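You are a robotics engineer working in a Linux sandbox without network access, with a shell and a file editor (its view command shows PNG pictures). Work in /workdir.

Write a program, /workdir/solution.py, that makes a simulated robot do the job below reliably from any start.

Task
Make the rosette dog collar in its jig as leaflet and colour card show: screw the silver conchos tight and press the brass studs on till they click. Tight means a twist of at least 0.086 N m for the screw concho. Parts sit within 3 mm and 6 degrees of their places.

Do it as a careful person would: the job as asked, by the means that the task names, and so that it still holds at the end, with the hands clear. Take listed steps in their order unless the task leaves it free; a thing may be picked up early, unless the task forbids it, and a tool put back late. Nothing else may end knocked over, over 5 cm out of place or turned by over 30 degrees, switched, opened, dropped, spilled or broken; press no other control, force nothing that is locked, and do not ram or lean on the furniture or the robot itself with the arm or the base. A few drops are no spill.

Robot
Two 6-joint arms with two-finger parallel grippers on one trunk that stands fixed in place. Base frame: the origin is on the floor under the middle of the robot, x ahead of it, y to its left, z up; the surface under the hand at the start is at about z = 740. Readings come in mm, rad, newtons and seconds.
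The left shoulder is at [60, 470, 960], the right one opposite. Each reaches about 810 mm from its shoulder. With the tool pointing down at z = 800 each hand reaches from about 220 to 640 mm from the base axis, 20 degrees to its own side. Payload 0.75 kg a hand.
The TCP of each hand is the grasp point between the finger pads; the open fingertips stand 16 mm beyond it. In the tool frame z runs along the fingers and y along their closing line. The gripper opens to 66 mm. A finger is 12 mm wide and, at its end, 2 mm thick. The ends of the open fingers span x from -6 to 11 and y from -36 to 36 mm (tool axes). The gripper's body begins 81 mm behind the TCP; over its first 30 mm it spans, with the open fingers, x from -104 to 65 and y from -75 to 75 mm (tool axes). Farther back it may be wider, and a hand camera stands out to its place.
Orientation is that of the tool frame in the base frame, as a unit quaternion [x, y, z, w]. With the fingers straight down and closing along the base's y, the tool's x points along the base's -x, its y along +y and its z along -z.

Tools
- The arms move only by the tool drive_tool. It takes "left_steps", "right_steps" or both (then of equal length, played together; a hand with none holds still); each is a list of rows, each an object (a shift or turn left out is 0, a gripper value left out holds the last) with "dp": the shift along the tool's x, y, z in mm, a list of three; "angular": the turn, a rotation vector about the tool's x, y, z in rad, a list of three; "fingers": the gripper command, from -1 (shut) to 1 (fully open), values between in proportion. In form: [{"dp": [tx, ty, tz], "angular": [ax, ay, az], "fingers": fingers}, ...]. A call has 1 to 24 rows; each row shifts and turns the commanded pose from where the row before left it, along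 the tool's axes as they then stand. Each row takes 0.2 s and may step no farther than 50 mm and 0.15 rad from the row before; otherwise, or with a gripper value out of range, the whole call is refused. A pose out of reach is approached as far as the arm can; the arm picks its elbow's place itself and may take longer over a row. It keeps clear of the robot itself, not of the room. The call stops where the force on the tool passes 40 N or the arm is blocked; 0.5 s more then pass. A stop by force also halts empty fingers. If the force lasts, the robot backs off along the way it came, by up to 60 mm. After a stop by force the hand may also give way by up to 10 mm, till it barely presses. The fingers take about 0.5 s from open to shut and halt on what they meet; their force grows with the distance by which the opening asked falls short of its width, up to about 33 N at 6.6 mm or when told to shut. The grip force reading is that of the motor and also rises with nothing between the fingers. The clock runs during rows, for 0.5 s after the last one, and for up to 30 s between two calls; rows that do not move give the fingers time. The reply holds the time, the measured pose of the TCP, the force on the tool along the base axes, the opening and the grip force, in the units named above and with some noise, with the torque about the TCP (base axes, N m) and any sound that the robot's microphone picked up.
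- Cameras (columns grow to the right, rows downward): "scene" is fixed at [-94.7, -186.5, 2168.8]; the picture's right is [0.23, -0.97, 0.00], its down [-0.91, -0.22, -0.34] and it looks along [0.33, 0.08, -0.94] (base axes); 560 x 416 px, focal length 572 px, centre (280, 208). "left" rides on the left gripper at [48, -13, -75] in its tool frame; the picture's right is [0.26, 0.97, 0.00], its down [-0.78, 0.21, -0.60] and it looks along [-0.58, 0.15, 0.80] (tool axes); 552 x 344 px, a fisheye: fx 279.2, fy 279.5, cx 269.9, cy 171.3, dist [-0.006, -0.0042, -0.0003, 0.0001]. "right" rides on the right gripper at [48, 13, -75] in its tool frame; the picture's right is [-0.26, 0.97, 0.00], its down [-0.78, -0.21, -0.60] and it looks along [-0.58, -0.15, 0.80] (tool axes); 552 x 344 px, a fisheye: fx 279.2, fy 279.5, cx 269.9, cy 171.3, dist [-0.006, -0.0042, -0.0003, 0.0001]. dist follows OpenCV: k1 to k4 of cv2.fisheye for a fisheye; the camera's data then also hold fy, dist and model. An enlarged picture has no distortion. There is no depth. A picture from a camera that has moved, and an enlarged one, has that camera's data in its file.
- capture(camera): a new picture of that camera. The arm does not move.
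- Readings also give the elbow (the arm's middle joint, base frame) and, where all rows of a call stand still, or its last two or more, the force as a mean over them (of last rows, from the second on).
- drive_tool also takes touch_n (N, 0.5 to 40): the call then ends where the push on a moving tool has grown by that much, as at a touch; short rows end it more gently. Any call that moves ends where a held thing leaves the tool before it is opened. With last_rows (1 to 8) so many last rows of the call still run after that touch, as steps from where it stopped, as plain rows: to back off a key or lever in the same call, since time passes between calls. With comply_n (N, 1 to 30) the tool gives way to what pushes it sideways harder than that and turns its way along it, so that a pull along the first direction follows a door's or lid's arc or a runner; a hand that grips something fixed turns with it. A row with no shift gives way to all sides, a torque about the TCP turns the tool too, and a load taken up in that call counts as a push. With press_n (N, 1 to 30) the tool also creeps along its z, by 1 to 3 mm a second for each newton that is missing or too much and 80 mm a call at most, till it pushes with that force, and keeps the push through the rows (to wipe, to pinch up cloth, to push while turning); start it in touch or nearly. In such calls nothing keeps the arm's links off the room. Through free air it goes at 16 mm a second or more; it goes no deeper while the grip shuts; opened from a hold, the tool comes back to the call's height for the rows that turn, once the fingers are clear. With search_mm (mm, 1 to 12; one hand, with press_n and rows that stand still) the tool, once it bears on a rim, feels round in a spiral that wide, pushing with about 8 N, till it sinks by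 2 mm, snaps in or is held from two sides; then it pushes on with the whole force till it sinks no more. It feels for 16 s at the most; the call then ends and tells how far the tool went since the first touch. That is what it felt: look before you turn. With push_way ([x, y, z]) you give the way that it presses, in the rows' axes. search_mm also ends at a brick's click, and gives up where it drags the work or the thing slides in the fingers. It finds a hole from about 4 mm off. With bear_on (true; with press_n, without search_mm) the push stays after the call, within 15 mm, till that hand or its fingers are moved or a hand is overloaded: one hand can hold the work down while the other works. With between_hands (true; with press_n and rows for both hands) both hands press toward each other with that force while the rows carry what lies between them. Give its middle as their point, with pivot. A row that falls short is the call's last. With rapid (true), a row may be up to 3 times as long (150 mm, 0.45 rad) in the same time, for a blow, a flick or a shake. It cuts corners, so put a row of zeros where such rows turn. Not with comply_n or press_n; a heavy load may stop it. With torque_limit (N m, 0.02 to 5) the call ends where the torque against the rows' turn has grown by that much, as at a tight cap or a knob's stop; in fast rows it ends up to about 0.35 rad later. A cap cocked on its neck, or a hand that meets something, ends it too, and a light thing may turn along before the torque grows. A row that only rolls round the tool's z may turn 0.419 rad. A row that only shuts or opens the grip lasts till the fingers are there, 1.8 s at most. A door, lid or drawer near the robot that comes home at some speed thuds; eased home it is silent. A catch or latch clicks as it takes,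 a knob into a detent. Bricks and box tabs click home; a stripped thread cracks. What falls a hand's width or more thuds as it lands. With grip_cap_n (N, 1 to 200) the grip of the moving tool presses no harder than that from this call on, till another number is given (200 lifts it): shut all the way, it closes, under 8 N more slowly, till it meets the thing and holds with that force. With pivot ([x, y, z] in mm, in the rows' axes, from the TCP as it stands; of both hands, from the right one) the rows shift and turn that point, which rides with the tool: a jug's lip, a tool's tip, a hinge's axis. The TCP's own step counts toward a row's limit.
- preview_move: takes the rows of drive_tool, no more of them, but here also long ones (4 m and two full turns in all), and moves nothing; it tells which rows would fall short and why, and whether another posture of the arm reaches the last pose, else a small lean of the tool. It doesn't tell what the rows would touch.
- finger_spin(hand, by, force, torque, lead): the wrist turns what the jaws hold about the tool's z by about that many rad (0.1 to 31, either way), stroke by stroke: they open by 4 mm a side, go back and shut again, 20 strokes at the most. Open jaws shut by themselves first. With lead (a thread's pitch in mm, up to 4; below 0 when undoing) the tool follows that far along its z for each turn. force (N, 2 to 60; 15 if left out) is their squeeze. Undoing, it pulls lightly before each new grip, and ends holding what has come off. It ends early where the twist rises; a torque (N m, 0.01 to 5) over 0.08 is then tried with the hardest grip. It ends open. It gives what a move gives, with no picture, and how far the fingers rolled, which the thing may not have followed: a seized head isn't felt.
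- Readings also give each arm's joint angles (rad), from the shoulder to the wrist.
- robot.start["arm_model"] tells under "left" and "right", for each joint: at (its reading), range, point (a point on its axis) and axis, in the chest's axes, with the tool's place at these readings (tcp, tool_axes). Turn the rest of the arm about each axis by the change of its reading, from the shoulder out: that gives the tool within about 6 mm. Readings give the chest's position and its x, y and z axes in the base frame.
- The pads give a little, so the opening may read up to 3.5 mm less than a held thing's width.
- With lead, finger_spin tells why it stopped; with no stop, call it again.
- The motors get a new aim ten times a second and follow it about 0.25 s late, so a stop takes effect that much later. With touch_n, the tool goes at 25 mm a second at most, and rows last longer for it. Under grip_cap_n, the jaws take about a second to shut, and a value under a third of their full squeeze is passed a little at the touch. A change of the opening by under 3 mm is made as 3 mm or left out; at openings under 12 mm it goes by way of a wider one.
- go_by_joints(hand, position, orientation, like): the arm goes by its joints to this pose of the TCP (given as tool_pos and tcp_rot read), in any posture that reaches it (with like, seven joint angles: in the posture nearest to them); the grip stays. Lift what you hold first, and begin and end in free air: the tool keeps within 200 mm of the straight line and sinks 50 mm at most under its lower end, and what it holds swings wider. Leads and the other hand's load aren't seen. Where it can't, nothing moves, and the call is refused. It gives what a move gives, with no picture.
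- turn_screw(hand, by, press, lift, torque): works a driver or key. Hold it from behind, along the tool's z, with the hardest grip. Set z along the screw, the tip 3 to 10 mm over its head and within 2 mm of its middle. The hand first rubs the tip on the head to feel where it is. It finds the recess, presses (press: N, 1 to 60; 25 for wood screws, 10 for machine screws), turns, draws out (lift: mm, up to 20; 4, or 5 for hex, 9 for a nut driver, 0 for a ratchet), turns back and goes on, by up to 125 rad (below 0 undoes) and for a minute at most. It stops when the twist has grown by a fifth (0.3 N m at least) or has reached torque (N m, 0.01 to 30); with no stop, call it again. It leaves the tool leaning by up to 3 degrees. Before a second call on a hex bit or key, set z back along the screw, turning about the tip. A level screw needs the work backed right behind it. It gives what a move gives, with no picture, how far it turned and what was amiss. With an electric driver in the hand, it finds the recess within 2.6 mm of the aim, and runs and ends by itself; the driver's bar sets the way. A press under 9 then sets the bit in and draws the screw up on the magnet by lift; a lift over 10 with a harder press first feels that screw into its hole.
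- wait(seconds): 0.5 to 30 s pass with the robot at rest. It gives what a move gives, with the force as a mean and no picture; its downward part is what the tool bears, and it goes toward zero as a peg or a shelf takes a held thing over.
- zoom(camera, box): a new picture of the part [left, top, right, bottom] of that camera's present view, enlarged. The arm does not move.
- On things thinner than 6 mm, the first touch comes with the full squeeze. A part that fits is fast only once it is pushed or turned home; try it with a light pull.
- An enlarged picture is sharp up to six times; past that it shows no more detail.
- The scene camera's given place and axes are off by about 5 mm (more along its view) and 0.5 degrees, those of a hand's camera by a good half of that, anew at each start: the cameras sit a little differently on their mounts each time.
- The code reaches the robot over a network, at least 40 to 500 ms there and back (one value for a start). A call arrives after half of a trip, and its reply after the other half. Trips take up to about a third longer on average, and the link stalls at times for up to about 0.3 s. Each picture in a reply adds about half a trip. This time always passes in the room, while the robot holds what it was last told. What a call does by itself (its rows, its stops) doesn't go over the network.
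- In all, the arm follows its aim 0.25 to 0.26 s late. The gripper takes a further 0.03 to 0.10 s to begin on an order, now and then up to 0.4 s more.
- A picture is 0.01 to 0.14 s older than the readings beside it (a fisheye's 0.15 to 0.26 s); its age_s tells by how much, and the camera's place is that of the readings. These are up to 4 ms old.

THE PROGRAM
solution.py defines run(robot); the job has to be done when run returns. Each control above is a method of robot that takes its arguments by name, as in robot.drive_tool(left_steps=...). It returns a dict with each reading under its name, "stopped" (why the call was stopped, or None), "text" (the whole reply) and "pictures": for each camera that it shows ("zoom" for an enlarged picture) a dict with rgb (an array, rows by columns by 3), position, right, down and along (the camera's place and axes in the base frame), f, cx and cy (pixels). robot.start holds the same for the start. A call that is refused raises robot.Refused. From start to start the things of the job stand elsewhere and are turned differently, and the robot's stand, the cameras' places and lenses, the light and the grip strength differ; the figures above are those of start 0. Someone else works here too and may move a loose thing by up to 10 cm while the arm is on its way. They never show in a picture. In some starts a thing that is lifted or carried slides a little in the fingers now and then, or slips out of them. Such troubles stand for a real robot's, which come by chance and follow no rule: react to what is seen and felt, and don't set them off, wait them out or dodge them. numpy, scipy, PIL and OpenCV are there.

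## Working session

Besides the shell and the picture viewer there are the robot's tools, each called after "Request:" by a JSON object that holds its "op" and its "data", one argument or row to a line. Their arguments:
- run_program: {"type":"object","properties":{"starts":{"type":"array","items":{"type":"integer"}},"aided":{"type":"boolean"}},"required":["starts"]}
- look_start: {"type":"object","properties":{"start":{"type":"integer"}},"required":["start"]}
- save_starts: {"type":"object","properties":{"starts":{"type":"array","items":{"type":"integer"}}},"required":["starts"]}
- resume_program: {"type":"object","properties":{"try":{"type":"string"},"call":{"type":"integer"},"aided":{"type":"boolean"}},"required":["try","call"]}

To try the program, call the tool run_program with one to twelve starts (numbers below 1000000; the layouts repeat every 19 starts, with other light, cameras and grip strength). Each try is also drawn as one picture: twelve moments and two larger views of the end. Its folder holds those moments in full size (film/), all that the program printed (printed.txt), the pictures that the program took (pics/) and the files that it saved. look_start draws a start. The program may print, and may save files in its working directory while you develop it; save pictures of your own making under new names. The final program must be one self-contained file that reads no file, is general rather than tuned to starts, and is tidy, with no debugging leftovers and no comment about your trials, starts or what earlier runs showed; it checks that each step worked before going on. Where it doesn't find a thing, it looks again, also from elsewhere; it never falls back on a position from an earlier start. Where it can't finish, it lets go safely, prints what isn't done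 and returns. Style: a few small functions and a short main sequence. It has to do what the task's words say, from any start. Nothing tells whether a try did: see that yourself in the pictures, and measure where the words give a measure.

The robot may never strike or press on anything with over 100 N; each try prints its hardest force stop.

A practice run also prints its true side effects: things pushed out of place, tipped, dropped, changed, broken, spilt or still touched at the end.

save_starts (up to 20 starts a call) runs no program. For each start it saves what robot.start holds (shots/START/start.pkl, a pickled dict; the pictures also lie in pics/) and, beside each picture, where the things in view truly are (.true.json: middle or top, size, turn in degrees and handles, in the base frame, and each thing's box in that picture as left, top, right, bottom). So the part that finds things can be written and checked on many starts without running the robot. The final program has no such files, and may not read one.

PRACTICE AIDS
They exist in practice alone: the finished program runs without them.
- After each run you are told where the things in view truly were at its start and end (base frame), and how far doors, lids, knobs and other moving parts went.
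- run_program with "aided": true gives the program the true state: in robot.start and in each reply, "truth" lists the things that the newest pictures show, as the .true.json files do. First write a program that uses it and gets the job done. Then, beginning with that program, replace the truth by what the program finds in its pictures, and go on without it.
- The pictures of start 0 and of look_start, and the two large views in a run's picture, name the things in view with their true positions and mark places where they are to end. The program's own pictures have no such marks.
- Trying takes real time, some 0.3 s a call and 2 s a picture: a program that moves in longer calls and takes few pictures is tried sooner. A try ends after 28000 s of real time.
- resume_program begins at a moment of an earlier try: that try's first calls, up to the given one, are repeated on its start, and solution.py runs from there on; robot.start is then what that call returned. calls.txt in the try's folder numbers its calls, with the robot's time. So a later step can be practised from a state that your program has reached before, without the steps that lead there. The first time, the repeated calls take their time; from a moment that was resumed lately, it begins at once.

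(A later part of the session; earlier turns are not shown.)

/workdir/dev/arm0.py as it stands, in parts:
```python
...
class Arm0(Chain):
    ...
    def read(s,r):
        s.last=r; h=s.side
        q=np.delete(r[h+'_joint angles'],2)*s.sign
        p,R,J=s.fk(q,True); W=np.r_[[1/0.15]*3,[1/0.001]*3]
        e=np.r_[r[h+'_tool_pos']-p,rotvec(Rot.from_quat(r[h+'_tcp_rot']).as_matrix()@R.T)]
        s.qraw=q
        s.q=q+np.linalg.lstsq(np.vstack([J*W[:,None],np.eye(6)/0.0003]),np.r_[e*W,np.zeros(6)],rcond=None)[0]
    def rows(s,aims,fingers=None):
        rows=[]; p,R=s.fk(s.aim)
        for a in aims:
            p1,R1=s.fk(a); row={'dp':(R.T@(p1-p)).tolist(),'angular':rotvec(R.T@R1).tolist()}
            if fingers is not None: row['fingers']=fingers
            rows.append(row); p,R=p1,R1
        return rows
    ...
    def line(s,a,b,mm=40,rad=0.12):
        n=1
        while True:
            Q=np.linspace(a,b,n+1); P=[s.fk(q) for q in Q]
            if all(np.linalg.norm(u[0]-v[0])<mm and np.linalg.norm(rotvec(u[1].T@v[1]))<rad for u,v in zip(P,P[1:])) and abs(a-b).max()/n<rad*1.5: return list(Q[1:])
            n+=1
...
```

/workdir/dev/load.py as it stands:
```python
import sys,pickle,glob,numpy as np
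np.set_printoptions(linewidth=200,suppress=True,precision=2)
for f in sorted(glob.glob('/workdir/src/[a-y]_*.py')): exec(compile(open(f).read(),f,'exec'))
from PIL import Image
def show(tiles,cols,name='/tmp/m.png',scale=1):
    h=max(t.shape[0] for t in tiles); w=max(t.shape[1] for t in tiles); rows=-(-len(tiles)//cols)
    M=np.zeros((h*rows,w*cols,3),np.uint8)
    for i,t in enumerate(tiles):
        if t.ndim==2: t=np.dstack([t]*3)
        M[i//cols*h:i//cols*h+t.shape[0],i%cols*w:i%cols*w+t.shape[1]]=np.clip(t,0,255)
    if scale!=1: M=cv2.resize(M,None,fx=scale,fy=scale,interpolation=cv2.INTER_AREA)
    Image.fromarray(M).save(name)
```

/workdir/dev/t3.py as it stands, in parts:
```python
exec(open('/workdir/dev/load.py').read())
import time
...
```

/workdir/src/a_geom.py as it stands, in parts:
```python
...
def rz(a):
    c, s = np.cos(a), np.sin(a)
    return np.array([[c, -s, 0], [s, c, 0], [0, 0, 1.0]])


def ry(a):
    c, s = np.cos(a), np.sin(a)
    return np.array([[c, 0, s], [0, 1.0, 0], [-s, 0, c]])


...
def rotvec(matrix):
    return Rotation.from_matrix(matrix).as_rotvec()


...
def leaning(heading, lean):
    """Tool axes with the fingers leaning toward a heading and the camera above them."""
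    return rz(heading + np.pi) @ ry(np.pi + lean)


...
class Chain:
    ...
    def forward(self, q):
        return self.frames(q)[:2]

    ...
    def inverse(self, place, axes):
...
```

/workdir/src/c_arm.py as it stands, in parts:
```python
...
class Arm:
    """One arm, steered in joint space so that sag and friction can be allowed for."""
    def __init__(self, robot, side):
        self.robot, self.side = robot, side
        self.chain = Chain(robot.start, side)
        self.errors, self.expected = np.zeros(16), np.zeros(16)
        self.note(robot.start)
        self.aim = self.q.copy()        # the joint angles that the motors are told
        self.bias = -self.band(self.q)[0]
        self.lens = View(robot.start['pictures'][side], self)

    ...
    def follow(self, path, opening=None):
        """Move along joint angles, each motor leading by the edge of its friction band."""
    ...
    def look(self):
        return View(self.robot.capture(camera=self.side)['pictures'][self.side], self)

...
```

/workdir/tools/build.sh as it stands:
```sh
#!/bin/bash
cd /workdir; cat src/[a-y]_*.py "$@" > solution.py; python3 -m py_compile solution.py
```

View /workdir/runs/016_start4/film.png

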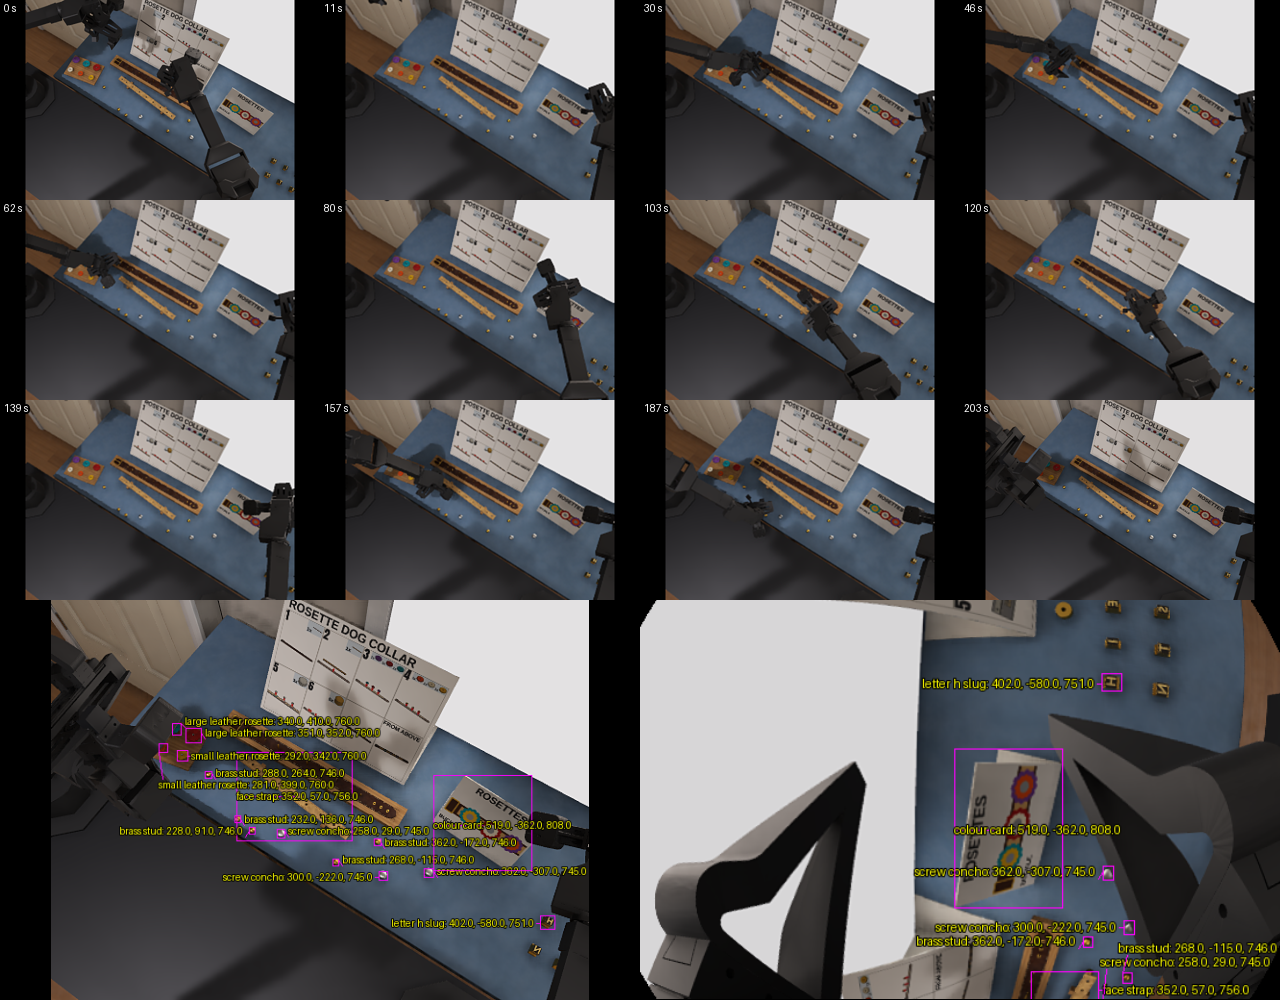

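```bash
cd /workdir && cat > dev/e11.py <<'E'
def run(robot):
    import re
    a=Arm(robot,'left'); b=Arm(robot,'right')
    def prev(a,poses):
        p0,r0=a.chain.forward(a.aim); rows=[]
        for p,r in poses:
            p=np.array(p,float); rows.append({'dp':(r0.T@(p-p0)).tolist(),'angular':rotvec(r0.T@r).tolist()}); p0,r0=p,r
        t=robot.preview_move(**{a.side+'_steps':rows})['text']
        return t[t.find('(')+1:][:110] if '(' in t else t
    D=np.diag([-1,1,-1.])
    for x,y in [(60,100),(120,100),(150,100),(170,100),(190,100),(210,100),(230,100),(260,100),(300,100),(0,100),(150,250),(200,300),(250,400),(300,470),(200,600)]:
        print(x,y,prev(a,[((x,y,1000),D),((x,y,700),D)]))
    for z in (700,760,800,830,850):
        print('z',z,prev(a,[((350,100,1000),D),((350,100,z),D),((50,100,z),D)]))
    for z in (760,800,830,850):
        R=leaning(0,0.61); q=a.chain.inverse(np.array([400,100,950.]),R)
        print('lean z',z,prev(a,[((400,100,950),leaning(-1.5,0.3)),((400,100,950),R),((400,100,z),R),((150,100,z),R)]))
    a.follow([a.chain.inverse(np.array([330,100,960.]),rz(np.pi/2*0)@D@ry(-0.3))]); c=a.look()
    print(c.eye)
E
tools/build.sh dev/e11.py
```

```text
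(no output)
```

Request:
{"op": "run_program", "data": {
  "starts": [8]
}}

```text
start 8: the program ran to its end; ended at 3 s after 26 calls; force stops 0; side effects: none; picture: runs/017_start8/film.png
truly, at the start (base frame, mm): face strap middle [518.0, -7.0, 756.0], turned -89.0 degrees; large leather rosette middle [498.0, 324.0, 760.0], turned -86.0 degrees; large leather rosette middle [503.0, 266.0, 760.0], turned -86.0 degrees; large leather rosette middle [494.0, 382.0, 760.0], turned -86.0 degrees; small leather rosette middle [443.0, 262.0, 760.0], turned -86.0 degrees; small leather rosette middle [434.0, 377.0, 760.0], turned -86.0 degrees; small leather rosette middle [438.0, 319.0, 760.0], turned -86.0 degrees; screw concho middle [532.0, -299.0, 745.0], turned -35.0 degrees; screw concho middle [452.0, -113.0, 745.0], turned 28.0 degrees; screw concho middle [412.0, -196.0, 745.0], turned 39.0 degrees; brass stud middle [385.0, -58.0, 746.0], turned 134.0 degrees; brass stud middle [440.0, 92.0, 746.0], turned 132.0 degrees; brass stud middle [670.0, -139.0, 746.0], turned 78.0 degrees; brass stud middle [479.0, -274.0, 746.0], turned 138.0 degrees; brass stud middle [412.0, 137.0, 746.0], turned -52.0 degrees; brass stud middle [468.0, 55.0, 746.0], turned -8.0 degrees
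truly, at the end (base frame, mm): face strap middle [518.0, -7.0, 756.0], turned -89.0 degrees; large leather rosette middle [498.0, 324.0, 760.0], turned -86.0 degrees; large leather rosette middle [503.0, 266.0, 760.0], turned -86.0 degrees; large leather rosette middle [494.0, 382.0, 760.0], turned -86.0 degrees; small leather rosette middle [443.0, 262.0, 760.0], turned -86.0 degrees; small leather rosette middle [434.0, 377.0, 760.0], turned -86.0 degrees; small leather rosette middle [438.0, 319.0, 760.0], turned -86.0 degrees; screw concho middle [532.0, -299.0, 745.0], turned -35.0 degrees; screw concho middle [452.0, -113.0, 745.0], turned 28.0 degrees; screw concho middle [412.0, -196.0, 745.0], turned 39.0 degrees; brass stud middle [385.0, -58.0, 746.0], turned 134.0 degrees; brass stud middle [440.0, 92.0, 746.0], turned 132.0 degrees; brass stud middle [670.0, -139.0, 746.0], turned 78.0 degrees; brass stud middle [479.0, -274.0, 746.0], turned 138.0 degrees; brass stud middle [412.0, 137.0, 746.0], turned -52.0 degrees; brass stud middle [468.0, 55.0, 746.0], turned -8.0 degrees
60 100 row 2: the arm would meet the robot's body; short by 151.0 mm and 0.0 rad; no clear posture reaches the last p
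120 100 row 2: the arm would meet the robot's body; short by 150.0 mm and 0.0 rad; no clear posture reaches the last p
150 100 row 2: the arm would meet the robot's body; short by 149.0 mm and 0.0 rad; no clear posture reaches the last p
170 100 row 2: the arm would meet the robot's body; short by 149.0 mm and 0.0 rad; no clear posture reaches the last p
190 100 row 2: the arm would meet the robot's body; short by 111.0 mm and 0.0 rad; no clear posture reaches the last p
210 100 row 2: the arm would meet the robot's body; short by 63.0 mm and 0.0 rad; no clear posture reaches the last po
230 100 row 2: the arm would meet the robot's body; short by 60.0 mm and 0.0 rad; no clear posture reaches the last po
260 100 every row is in reach
300 100 every row is in reach
0 100 row 2: the arm would meet the robot's body; short by 151.0 mm and 0.0 rad; no clear posture reaches the last p
150 250 row 2: the arm would meet the robot's body; short by 152.0 mm and 0.0 rad; no clear posture reaches the last p
200 300 row 2: the arm would meet the robot's body; short by 89.0 mm and 0.0 rad; no clear posture reaches the last po
250 400 every row is in reach
300 470 every row is in reach
200 600 row 2: the arm would meet the robot's body; short by 91.0 mm and 0.0 rad; no clear posture reaches the last po
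z 700 row 3: the arm would meet the robot's body; short by 189.0 mm and 0.0 rad; no clear posture reaches the last p
z 760 row 3: the arm would meet the robot's body; short by 180.0 mm and 0.0 rad; no clear posture reaches the last p
z 800 row 3: the arm would meet the robot's body; short by 143.0 mm and 0.0 rad; no clear posture reaches the last p
z 830 row 3: the arm would meet the robot's body; short by 136.0 mm and 0.0 rad; no clear posture reaches the last p
z 850 every row is in reach
lean z 760 row 2: joint 6 at its end (1 is at the shoulder); short by 1.0 mm and 0.942 rad; no clear posture reaches the 
lean z 800 row 2: joint 6 at its end (1 is at the shoulder); short by 1.0 mm and 0.942 rad; no clear posture reaches the 
lean z 830 row 2: joint 6 at its end (1 is at the shoulder); short by 1.0 mm and 0.942 rad; no clear posture reaches the 
lean z 850 row 2: joint 6 at its end (1 is at the shoulder); short by 1.0 mm and 0.942 rad; another posture of the arm re
[ 262.7   87.7 1014.9]
```

```bash
cd /workdir && cat runs/017_start8/printed.txt | head -12; python3 - <<'E'
exec(open('dev/load.py').read())
sys.path.insert(0,'dev'); import lib0
T=[]
for s in (0,8,4):
    st=pickle.load(open(f'shots/{s}/start.pkl','rb')); c=st['pictures']['scene']
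    im=lib0.top(c,833,-250,450,-750,750,0.5); im=(255*(im/255.)**0.6).astype(np.uint8)
    for x in range(-200,450,100): cv2.line(im,(0,(450-x)//2),(12,(450-x)//2),(255,255,0)); cv2.putText(im,str(x),(14,(450-x)//2+4),0,0.35,(255,255,0))
    T.append(im)
show(T,2)
E
```

```text
60 100 row 2: the arm would meet the robot's body; short by 151.0 mm and 0.0 rad; no clear posture reaches the last p
120 100 row 2: the arm would meet the robot's body; short by 150.0 mm and 0.0 rad; no clear posture reaches the last p
150 100 row 2: the arm would meet the robot's body; short by 149.0 mm and 0.0 rad; no clear posture reaches the last p
170 100 row 2: the arm would meet the robot's body; short by 149.0 mm and 0.0 rad; no clear posture reaches the last p
190 100 row 2: the arm would meet the robot's body; short by 111.0 mm and 0.0 rad; no clear posture reaches the last p
210 100 row 2: the arm would meet the robot's body; short by 63.0 mm and 0.0 rad; no clear posture reaches the last po
230 100 row 2: the arm would meet the robot's body; short by 60.0 mm and 0.0 rad; no clear posture reaches the last po
260 100 every row is in reach
300 100 every row is in reach
0 100 row 2: the arm would meet the robot's body; short by 151.0 mm and 0.0 rad; no clear posture reaches the last p
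150 250 row 2: the arm would meet the robot's body; short by 152.0 mm and 0.0 rad; no clear posture reaches the last p
200 300 row 2: the arm would meet the robot's body; short by 89.0 mm and 0.0 rad; no clear posture reaches the last po
```

View /tmp/m.png

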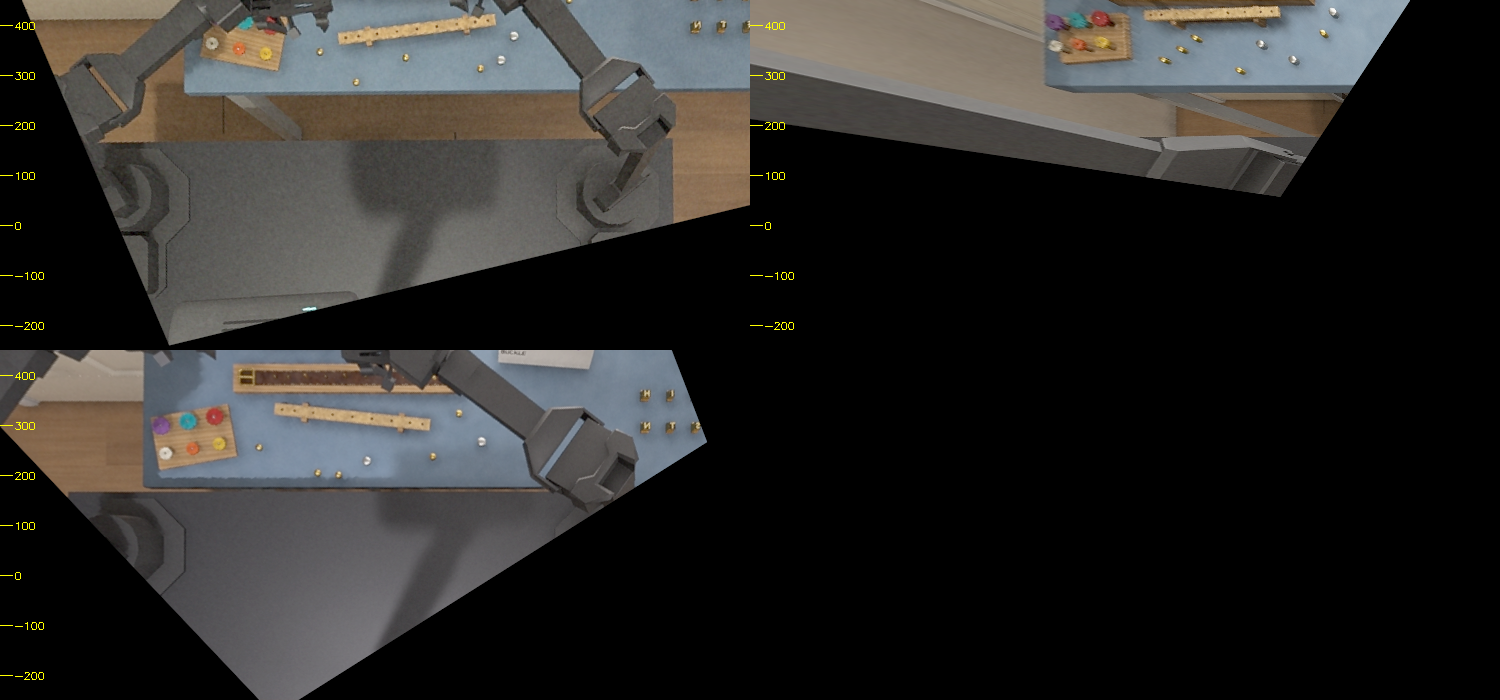

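```bash
cd /workdir && cat src/a_geom.py src/b_view.py
```

```text
"""Make the rosette dog collar: face strap, large and small rosettes, conchos, studs."""
import cv2
import numpy as np
from scipy import ndimage
from scipy.spatial.transform import Rotation

# ---------------------------------------------------------------- the kit (mm)
TABLE = 740.0
RAIL, COLLAR = TABLE + 14.5, TABLE + 16.0
JIG_HALF, JIG_ENDS = 29.8, (-265.0, 244.2)
POSTS = np.array([152, 125, 85, 42.5, 0, -42.5, -85, -125, -152])    # from the buckle on
LONG = (2, 4, 6)
POST_TOPS = COLLAR + np.array([17.4 if i in LONG else 8.4 for i in range(9)])
UP = np.array([0.0, 0.0, 1.0])


# ---------------------------------------------------------------- geometry
def rz(a):
    c, s = np.cos(a), np.sin(a)
    return np.array([[c, -s, 0], [s, c, 0], [0, 0, 1.0]])


def ry(a):
    c, s = np.cos(a), np.sin(a)
    return np.array([[c, 0, s], [0, 1.0, 0], [-s, 0, c]])


def turn(vector):
    return Rotation.from_rotvec(vector).as_matrix()


def rotvec(matrix):
    return Rotation.from_matrix(matrix).as_rotvec()


def norm(v):
    return np.linalg.norm(v, axis=-1)


def unit(v):
    return v / norm(v)[..., None]


def leaning(heading, lean):
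    """Tool axes with the fingers leaning toward a heading and the camera above them."""
    return rz(heading + np.pi) @ ry(np.pi + lean)


def robust_fit(residuals, x, steps, prior, scale, rounds=5):
    """Gauss-Newton with Cauchy weights; prior is (mean, spread) of x."""
    x = np.array(x, float)
    mean, spread = prior
    for _ in range(rounds):
        r = residuals(x)
        slope = np.array([(residuals(x + d) - r) / d.sum() for d in np.diag(steps)]).T
        weighted = slope.T / (scale ** 2 + r ** 2)
        x -= np.linalg.solve(weighted @ slope + np.diag(1.0 / np.square(spread)),
                             weighted @ r + (x - mean) / np.square(spread))
    return x


def finger_points(width, side):
    """Points on the outline of one finger, in tool axes."""
    z = np.array([16, 10, 2, -9, -22, -38, -52, -64, -75.0])
    half = np.interp(-z, [-16, 38, 52, 75], [6, 22, 30, 21])
    faces = np.c_[np.interp(-z, [0, 55], [0, 4]), np.interp(-z, [-16, 9, 39, 52], [2, 13, 24, 28])]
    return np.array([[sx * h, side * (width / 2 + y), k] for k, h, ys in zip(z, half, faces)
                     for sx in (-1, 0, 1) for y in ys])


class Chain:
    """Kinematics of one arm, with all joints counted the way of the right arm."""

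    def __init__(self, start, side):
        model = start['arm_model'][side]
        points = np.array(model['point'])
        way = np.sign(model['axis'][0][2])
        self.signs = np.array([way, 1, 1, way, 1, way])
        at = np.delete(model['at'], 2) * self.signs
        self.shoulder = points[1] + start['chest position']
        self.upper = (rz(at[0]) @ ry(at[1])).T @ (points[3] - points[1]) * [1, 0, 1]
        self.fore, self.tool = norm(points[5] - points[3]), norm(model['tcp'] - points[5])

    def frames(self, q):
        """Place and axes of the tool, and a point and direction for each joint."""
        base = rz(q[0])
        fore = base @ ry(q[1] + q[2])
        rolled = fore @ rz(q[3])
        axes = rolled @ ry(q[4]) @ rz(q[5])
        elbow = self.shoulder + base @ ry(q[1]) @ self.upper
        wrist = elbow + fore[:, 2] * self.fore
        points = np.array([self.shoulder, self.shoulder, elbow, wrist, wrist, wrist])
        ways = np.array([UP, base[:, 1], base[:, 1], fore[:, 2], rolled[:, 1], axes[:, 2]])
        return wrist + axes[:, 2] * self.tool, axes, points, ways

    def forward(self, q):
        return self.frames(q)[:2]

    def jacobian(self, q):
        place, _, points, ways = self.frames(q)
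        return np.vstack([np.cross(ways, place - points).T, ways.T])

    def loads(self, q):
        """The arm's own weight on each joint, as a lever in metres."""
        place, _, points, ways = self.frames(q)
        links = np.array([points[2] - points[1], points[3] - points[2], place - points[3]])
        shares = np.array([[0, 0, 0], [1, .62, .25], [0, .62, .25], [0, 0, .25], [0, 0, .25], [0, 0, 0]])
        return (np.cross(shares @ links, -UP) * ways).sum(1) / 1000

    def inverse(self, place, axes):
        wrist = place - axes[:, 2] * self.tool - self.shoulder
        upper, skew = norm(self.upper), np.arctan2(self.upper[0], self.upper[2])
        cosine = (wrist @ wrist - upper ** 2 - self.fore ** 2) / (2 * upper * self.fore)
        bend = np.arccos(np.clip(cosine, -1, 1))
        base = np.arctan2(wrist[1], wrist[0])
        lift = (np.arctan2(np.hypot(*wrist[:2]), wrist[2]) - skew
                - np.arctan2(self.fore * np.sin(bend), upper + self.fore * np.cos(bend)))
        rest = (rz(base) @ ry(lift + bend + skew)).T @ axes
        return np.array([base, lift, bend + skew, np.arctan2(rest[1, 2], rest[0, 2]),
                         np.arccos(np.clip(rest[2, 2], -1, 1)), np.arctan2(rest[2, 1], -rest[2, 0])])


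ERROR_SPREAD = np.r_[[0.03] * 3, [0.05] * 3, [3] * 3, [0.005] * 3, [0.02] * 4]

# ---------------------------------------------------------------- pictures
class View:
    """One picture, with its camera placed where the arm's calibration says it is."""

    def __init__(self, picture, arm):
        self.picture, self.arm, self.q, self.width = picture, arm, arm.q.copy(), arm.width
        self.rgb = picture['rgb']
        self.fisheye = picture.get('model') == 'fisheye'
        place, axes = arm.chain.forward(self.q)
        self.mount = axes.T @ (picture['position'] - place)
        self.gaze = axes.T @ np.column_stack([picture[k] for k in ('right', 'down', 'along')])
        self.locate()

    def locate(self, errors=None):
        errors = self.arm.errors if errors is None else errors
        self.tcp, self.tool = self.arm.true_pose(self.q, errors)
        self.eye = self.tcp + self.tool @ (self.mount + errors[6:9])
        self.axes = self.tool @ turn(errors[9:12]) @ self.gaze

    def project(self, points):
        c = self.picture
        x, y, z = np.moveaxis((points - self.eye) @ self.axes, -1, 0)
        if self.fisheye:
            off = np.hypot(x, y) + 1e-9
            angle = np.arctan2(off, z)
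            gain = angle * np.polyval([*c['dist'][::-1], 1], angle ** 2) / off
        else:
            gain = 1 / np.maximum(z, 1e-3)
        return np.stack([c['cx'] + c['f'] * gain * x, c['cy'] + c.get('fy', c['f']) * gain * y], -1)

    def hidden(self):
        """Mask of the pixels behind the fingers or outside the lens' circle."""
        mask = (self.rgb.max(2) < 6).astype(np.uint8)
        for side in (-1, 1):
            outline = self.project(self.tcp + finger_points(self.width, side) @ self.tool.T)
            for i in range(0, len(outline) - 6, 6):
                cv2.fillConvexPoly(mask, cv2.convexHull(outline[i:i + 12].clip(-5e3, 5e3).astype(np.int32)), 1)
        return mask

    def logs(self, blur=0.7):
        """Logarithms of red, green and blue: their differences do not depend on shade."""
        return np.log(cv2.GaussianBlur(self.rgb.astype(np.float32), (0, 0), blur) + 4)

    def sample(self, image, points, outside=0):
        """The values of a picture-sized array at points of the room."""
        uv = self.project(points).astype(np.float32)
        return cv2.remap(image, uv[..., 0], uv[..., 1], cv2.INTER_LINEAR, borderValue=(outside,) * 3)


def grid(middle, half, step, z):
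    """Points of a level rectangle; rows run along x and columns along y."""
    xs, ys = (m + np.arange(-h, h + step / 2, step) for m, h in zip(middle, half))
    return np.stack(np.meshgrid(xs, ys, [z], indexing='ij'), -1)[:, :, 0]


WARM, DARK, YELLOW = (1, 0, -1), (0, -1, 0), (0, 2, -2)     # mixes of log red, green and blue


def jig_outline(jig, eye):
    """Edge points of jig and collar: place, outward direction and what fades outward."""
    edges = []
    for side in (-1, 1):
        facing = side * (eye[0] - jig[0]) > JIG_HALF
        for y in np.arange(JIG_ENDS[0] + 8, JIG_ENDS[1] - 4, 7):
            edges.append((side * JIG_HALF, y, TABLE if facing else RAIL, side, 0, *WARM))
        inner = (16.5, RAIL) if side * (eye[0] - jig[0]) > -150 else (14.7, COLLAR)
        for y in np.arange(-220, 180, 7):
            edges.append((side * inner[0], y, inner[1], side, 0, *DARK))
        end = JIG_ENDS[side > 0]
        for x in np.arange(-26, 27, 3):
            edges.append((x, end, TABLE if side * (eye[1] - jig[1] - end) > 0 else RAIL, 0, side, *WARM))
    edges = np.array(edges)
    return edges[:, :3] + [*jig, 0], np.c_[edges[:, 3:5], np.zeros(len(edges))], edges[:, 5:]


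def trace_edges(view, points, outward, mixes, reach):
    """Look across each expected edge; gives which were found, their pixels and normals."""
    pixels = view.project(points)
    along = view.project(points + np.cross(outward, UP)) - pixels
    normals = unit(along[:, ::-1] * [-1, 1])
    normals *= np.sign(((view.project(points + outward) - pixels) * normals).sum(1))[:, None]
    offsets = np.arange(-reach - 2, reach + 2.1, 0.5)
    u, v = (pixels[:, None] + offsets[:, None] * normals[:, None]).astype(np.float32).transpose(2, 0, 1)
    profile = (cv2.remap(view.logs(), u, v, cv2.INTER_LINEAR) * mixes[:, None]).sum(2)
    covered = cv2.remap(cv2.dilate(view.hidden(), np.ones((21, 21))), u, v, cv2.INTER_NEAREST, borderValue=1)
    fall = -ndimage.gaussian_filter1d(profile, 1.2, axis=1, order=1) * 2
    best = np.argmax((fall * (1 - 0.3 * (offsets / reach) ** 2))[:, 4:-4], 1) + 4
    rows = np.arange(len(points))
    before, peak, after = (fall[rows, best + k] for k in (-1, 0, 1))
    found = (peak > 0.06) & (peak >= np.maximum(before, after)) & (covered[rows, best] == 0)
    shift = offsets[best] + 0.25 * (before - after) / np.minimum(before - 2 * peak + after, -1e-9)
    return found, pixels + shift[:, None] * normals, normals


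def spot_jig(view, guess, spread):
    """Where the jig seems to lie in a view, as (middle, yaw): a dark band between two warm rails."""
    logs, seen = view.logs(1.0), 1 - view.hidden().astype(np.float32)
    best = (12, None, None)
    for yaw in np.radians(np.arange(-10, 10.1, 1.25)):
        points = grid((0, 0), (spread + 46, spread + 270), 2, 0) @ rz(yaw).T + [*guess, RAIL]
        flat = ndimage.uniform_filter1d(view.sample(logs, points), 4, axis=0)
        green, warm = flat[..., 1], flat @ np.float32(WARM)
        contrasts = [np.minimum(np.roll(green, 11 * s, 0) - green,
                                np.roll(warm, 11 * s, 0) - np.roll(warm, 21 * s, 0)) for s in (-1, 1)]
        whole = ndimage.minimum_filter1d(view.sample(seen, points), 43, axis=0, mode='constant') > 0.9
        votes = (np.clip(np.minimum(*contrasts) / 0.3, 0, 1) - 0.35) * whole
        totals = ndimage.uniform_filter1d(votes, 245, axis=1, mode='constant')[:, 130:-140] * 245
        totals -= 2 * np.abs(np.linspace(-1, 1, totals.shape[1]))
        i, j = np.unravel_index(totals.argmax(), totals.shape)
        if totals[i, j] > best[0]:
            best = (totals[i, j], points[i, j + 135, :2], yaw)
    return best[1:]


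def fit_errors(arms, jig, sightings, scale):
    """Joint offsets, sag and camera mounts of both arms and the jig's place, from its edges."""
    def residuals(x):
        parts = []
        for view, points, pixels, normals in sightings:
            view.locate(x[2:].reshape(2, -1)[arms.index(view.arm)])
            parts.append(((view.project(points + [*x[:2], 0]) - pixels) * normals).sum(1))
        return np.concatenate(parts)

    spread = np.r_[50, 50, ERROR_SPREAD, ERROR_SPREAD]
    x = robust_fit(residuals, np.r_[jig, arms[0].errors, arms[1].errors], spread / 200,
                   (np.r_[jig, arms[0].expected, arms[1].expected], spread / 4), scale, 3)
    arms[0].errors, arms[1].errors = x[2:].reshape(2, -1)
    for view, *_ in sightings:
        view.locate()
    return x[:2]


def sight_jig(view, jig, reach, seems=None):
    """The jig's edges in a view: their places on the jig, their pixels and their normals."""
    points, outward, mixes = jig_outline(jig, view.eye)
    points -= [*jig, 0]
    middle, yaw = seems or (jig, 0)
    found, pixels, normals = trace_edges(view, points @ rz(yaw).T + [*middle, 0], outward, mixes, reach)
    return view, points[found], pixels[found], normals[found]
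```

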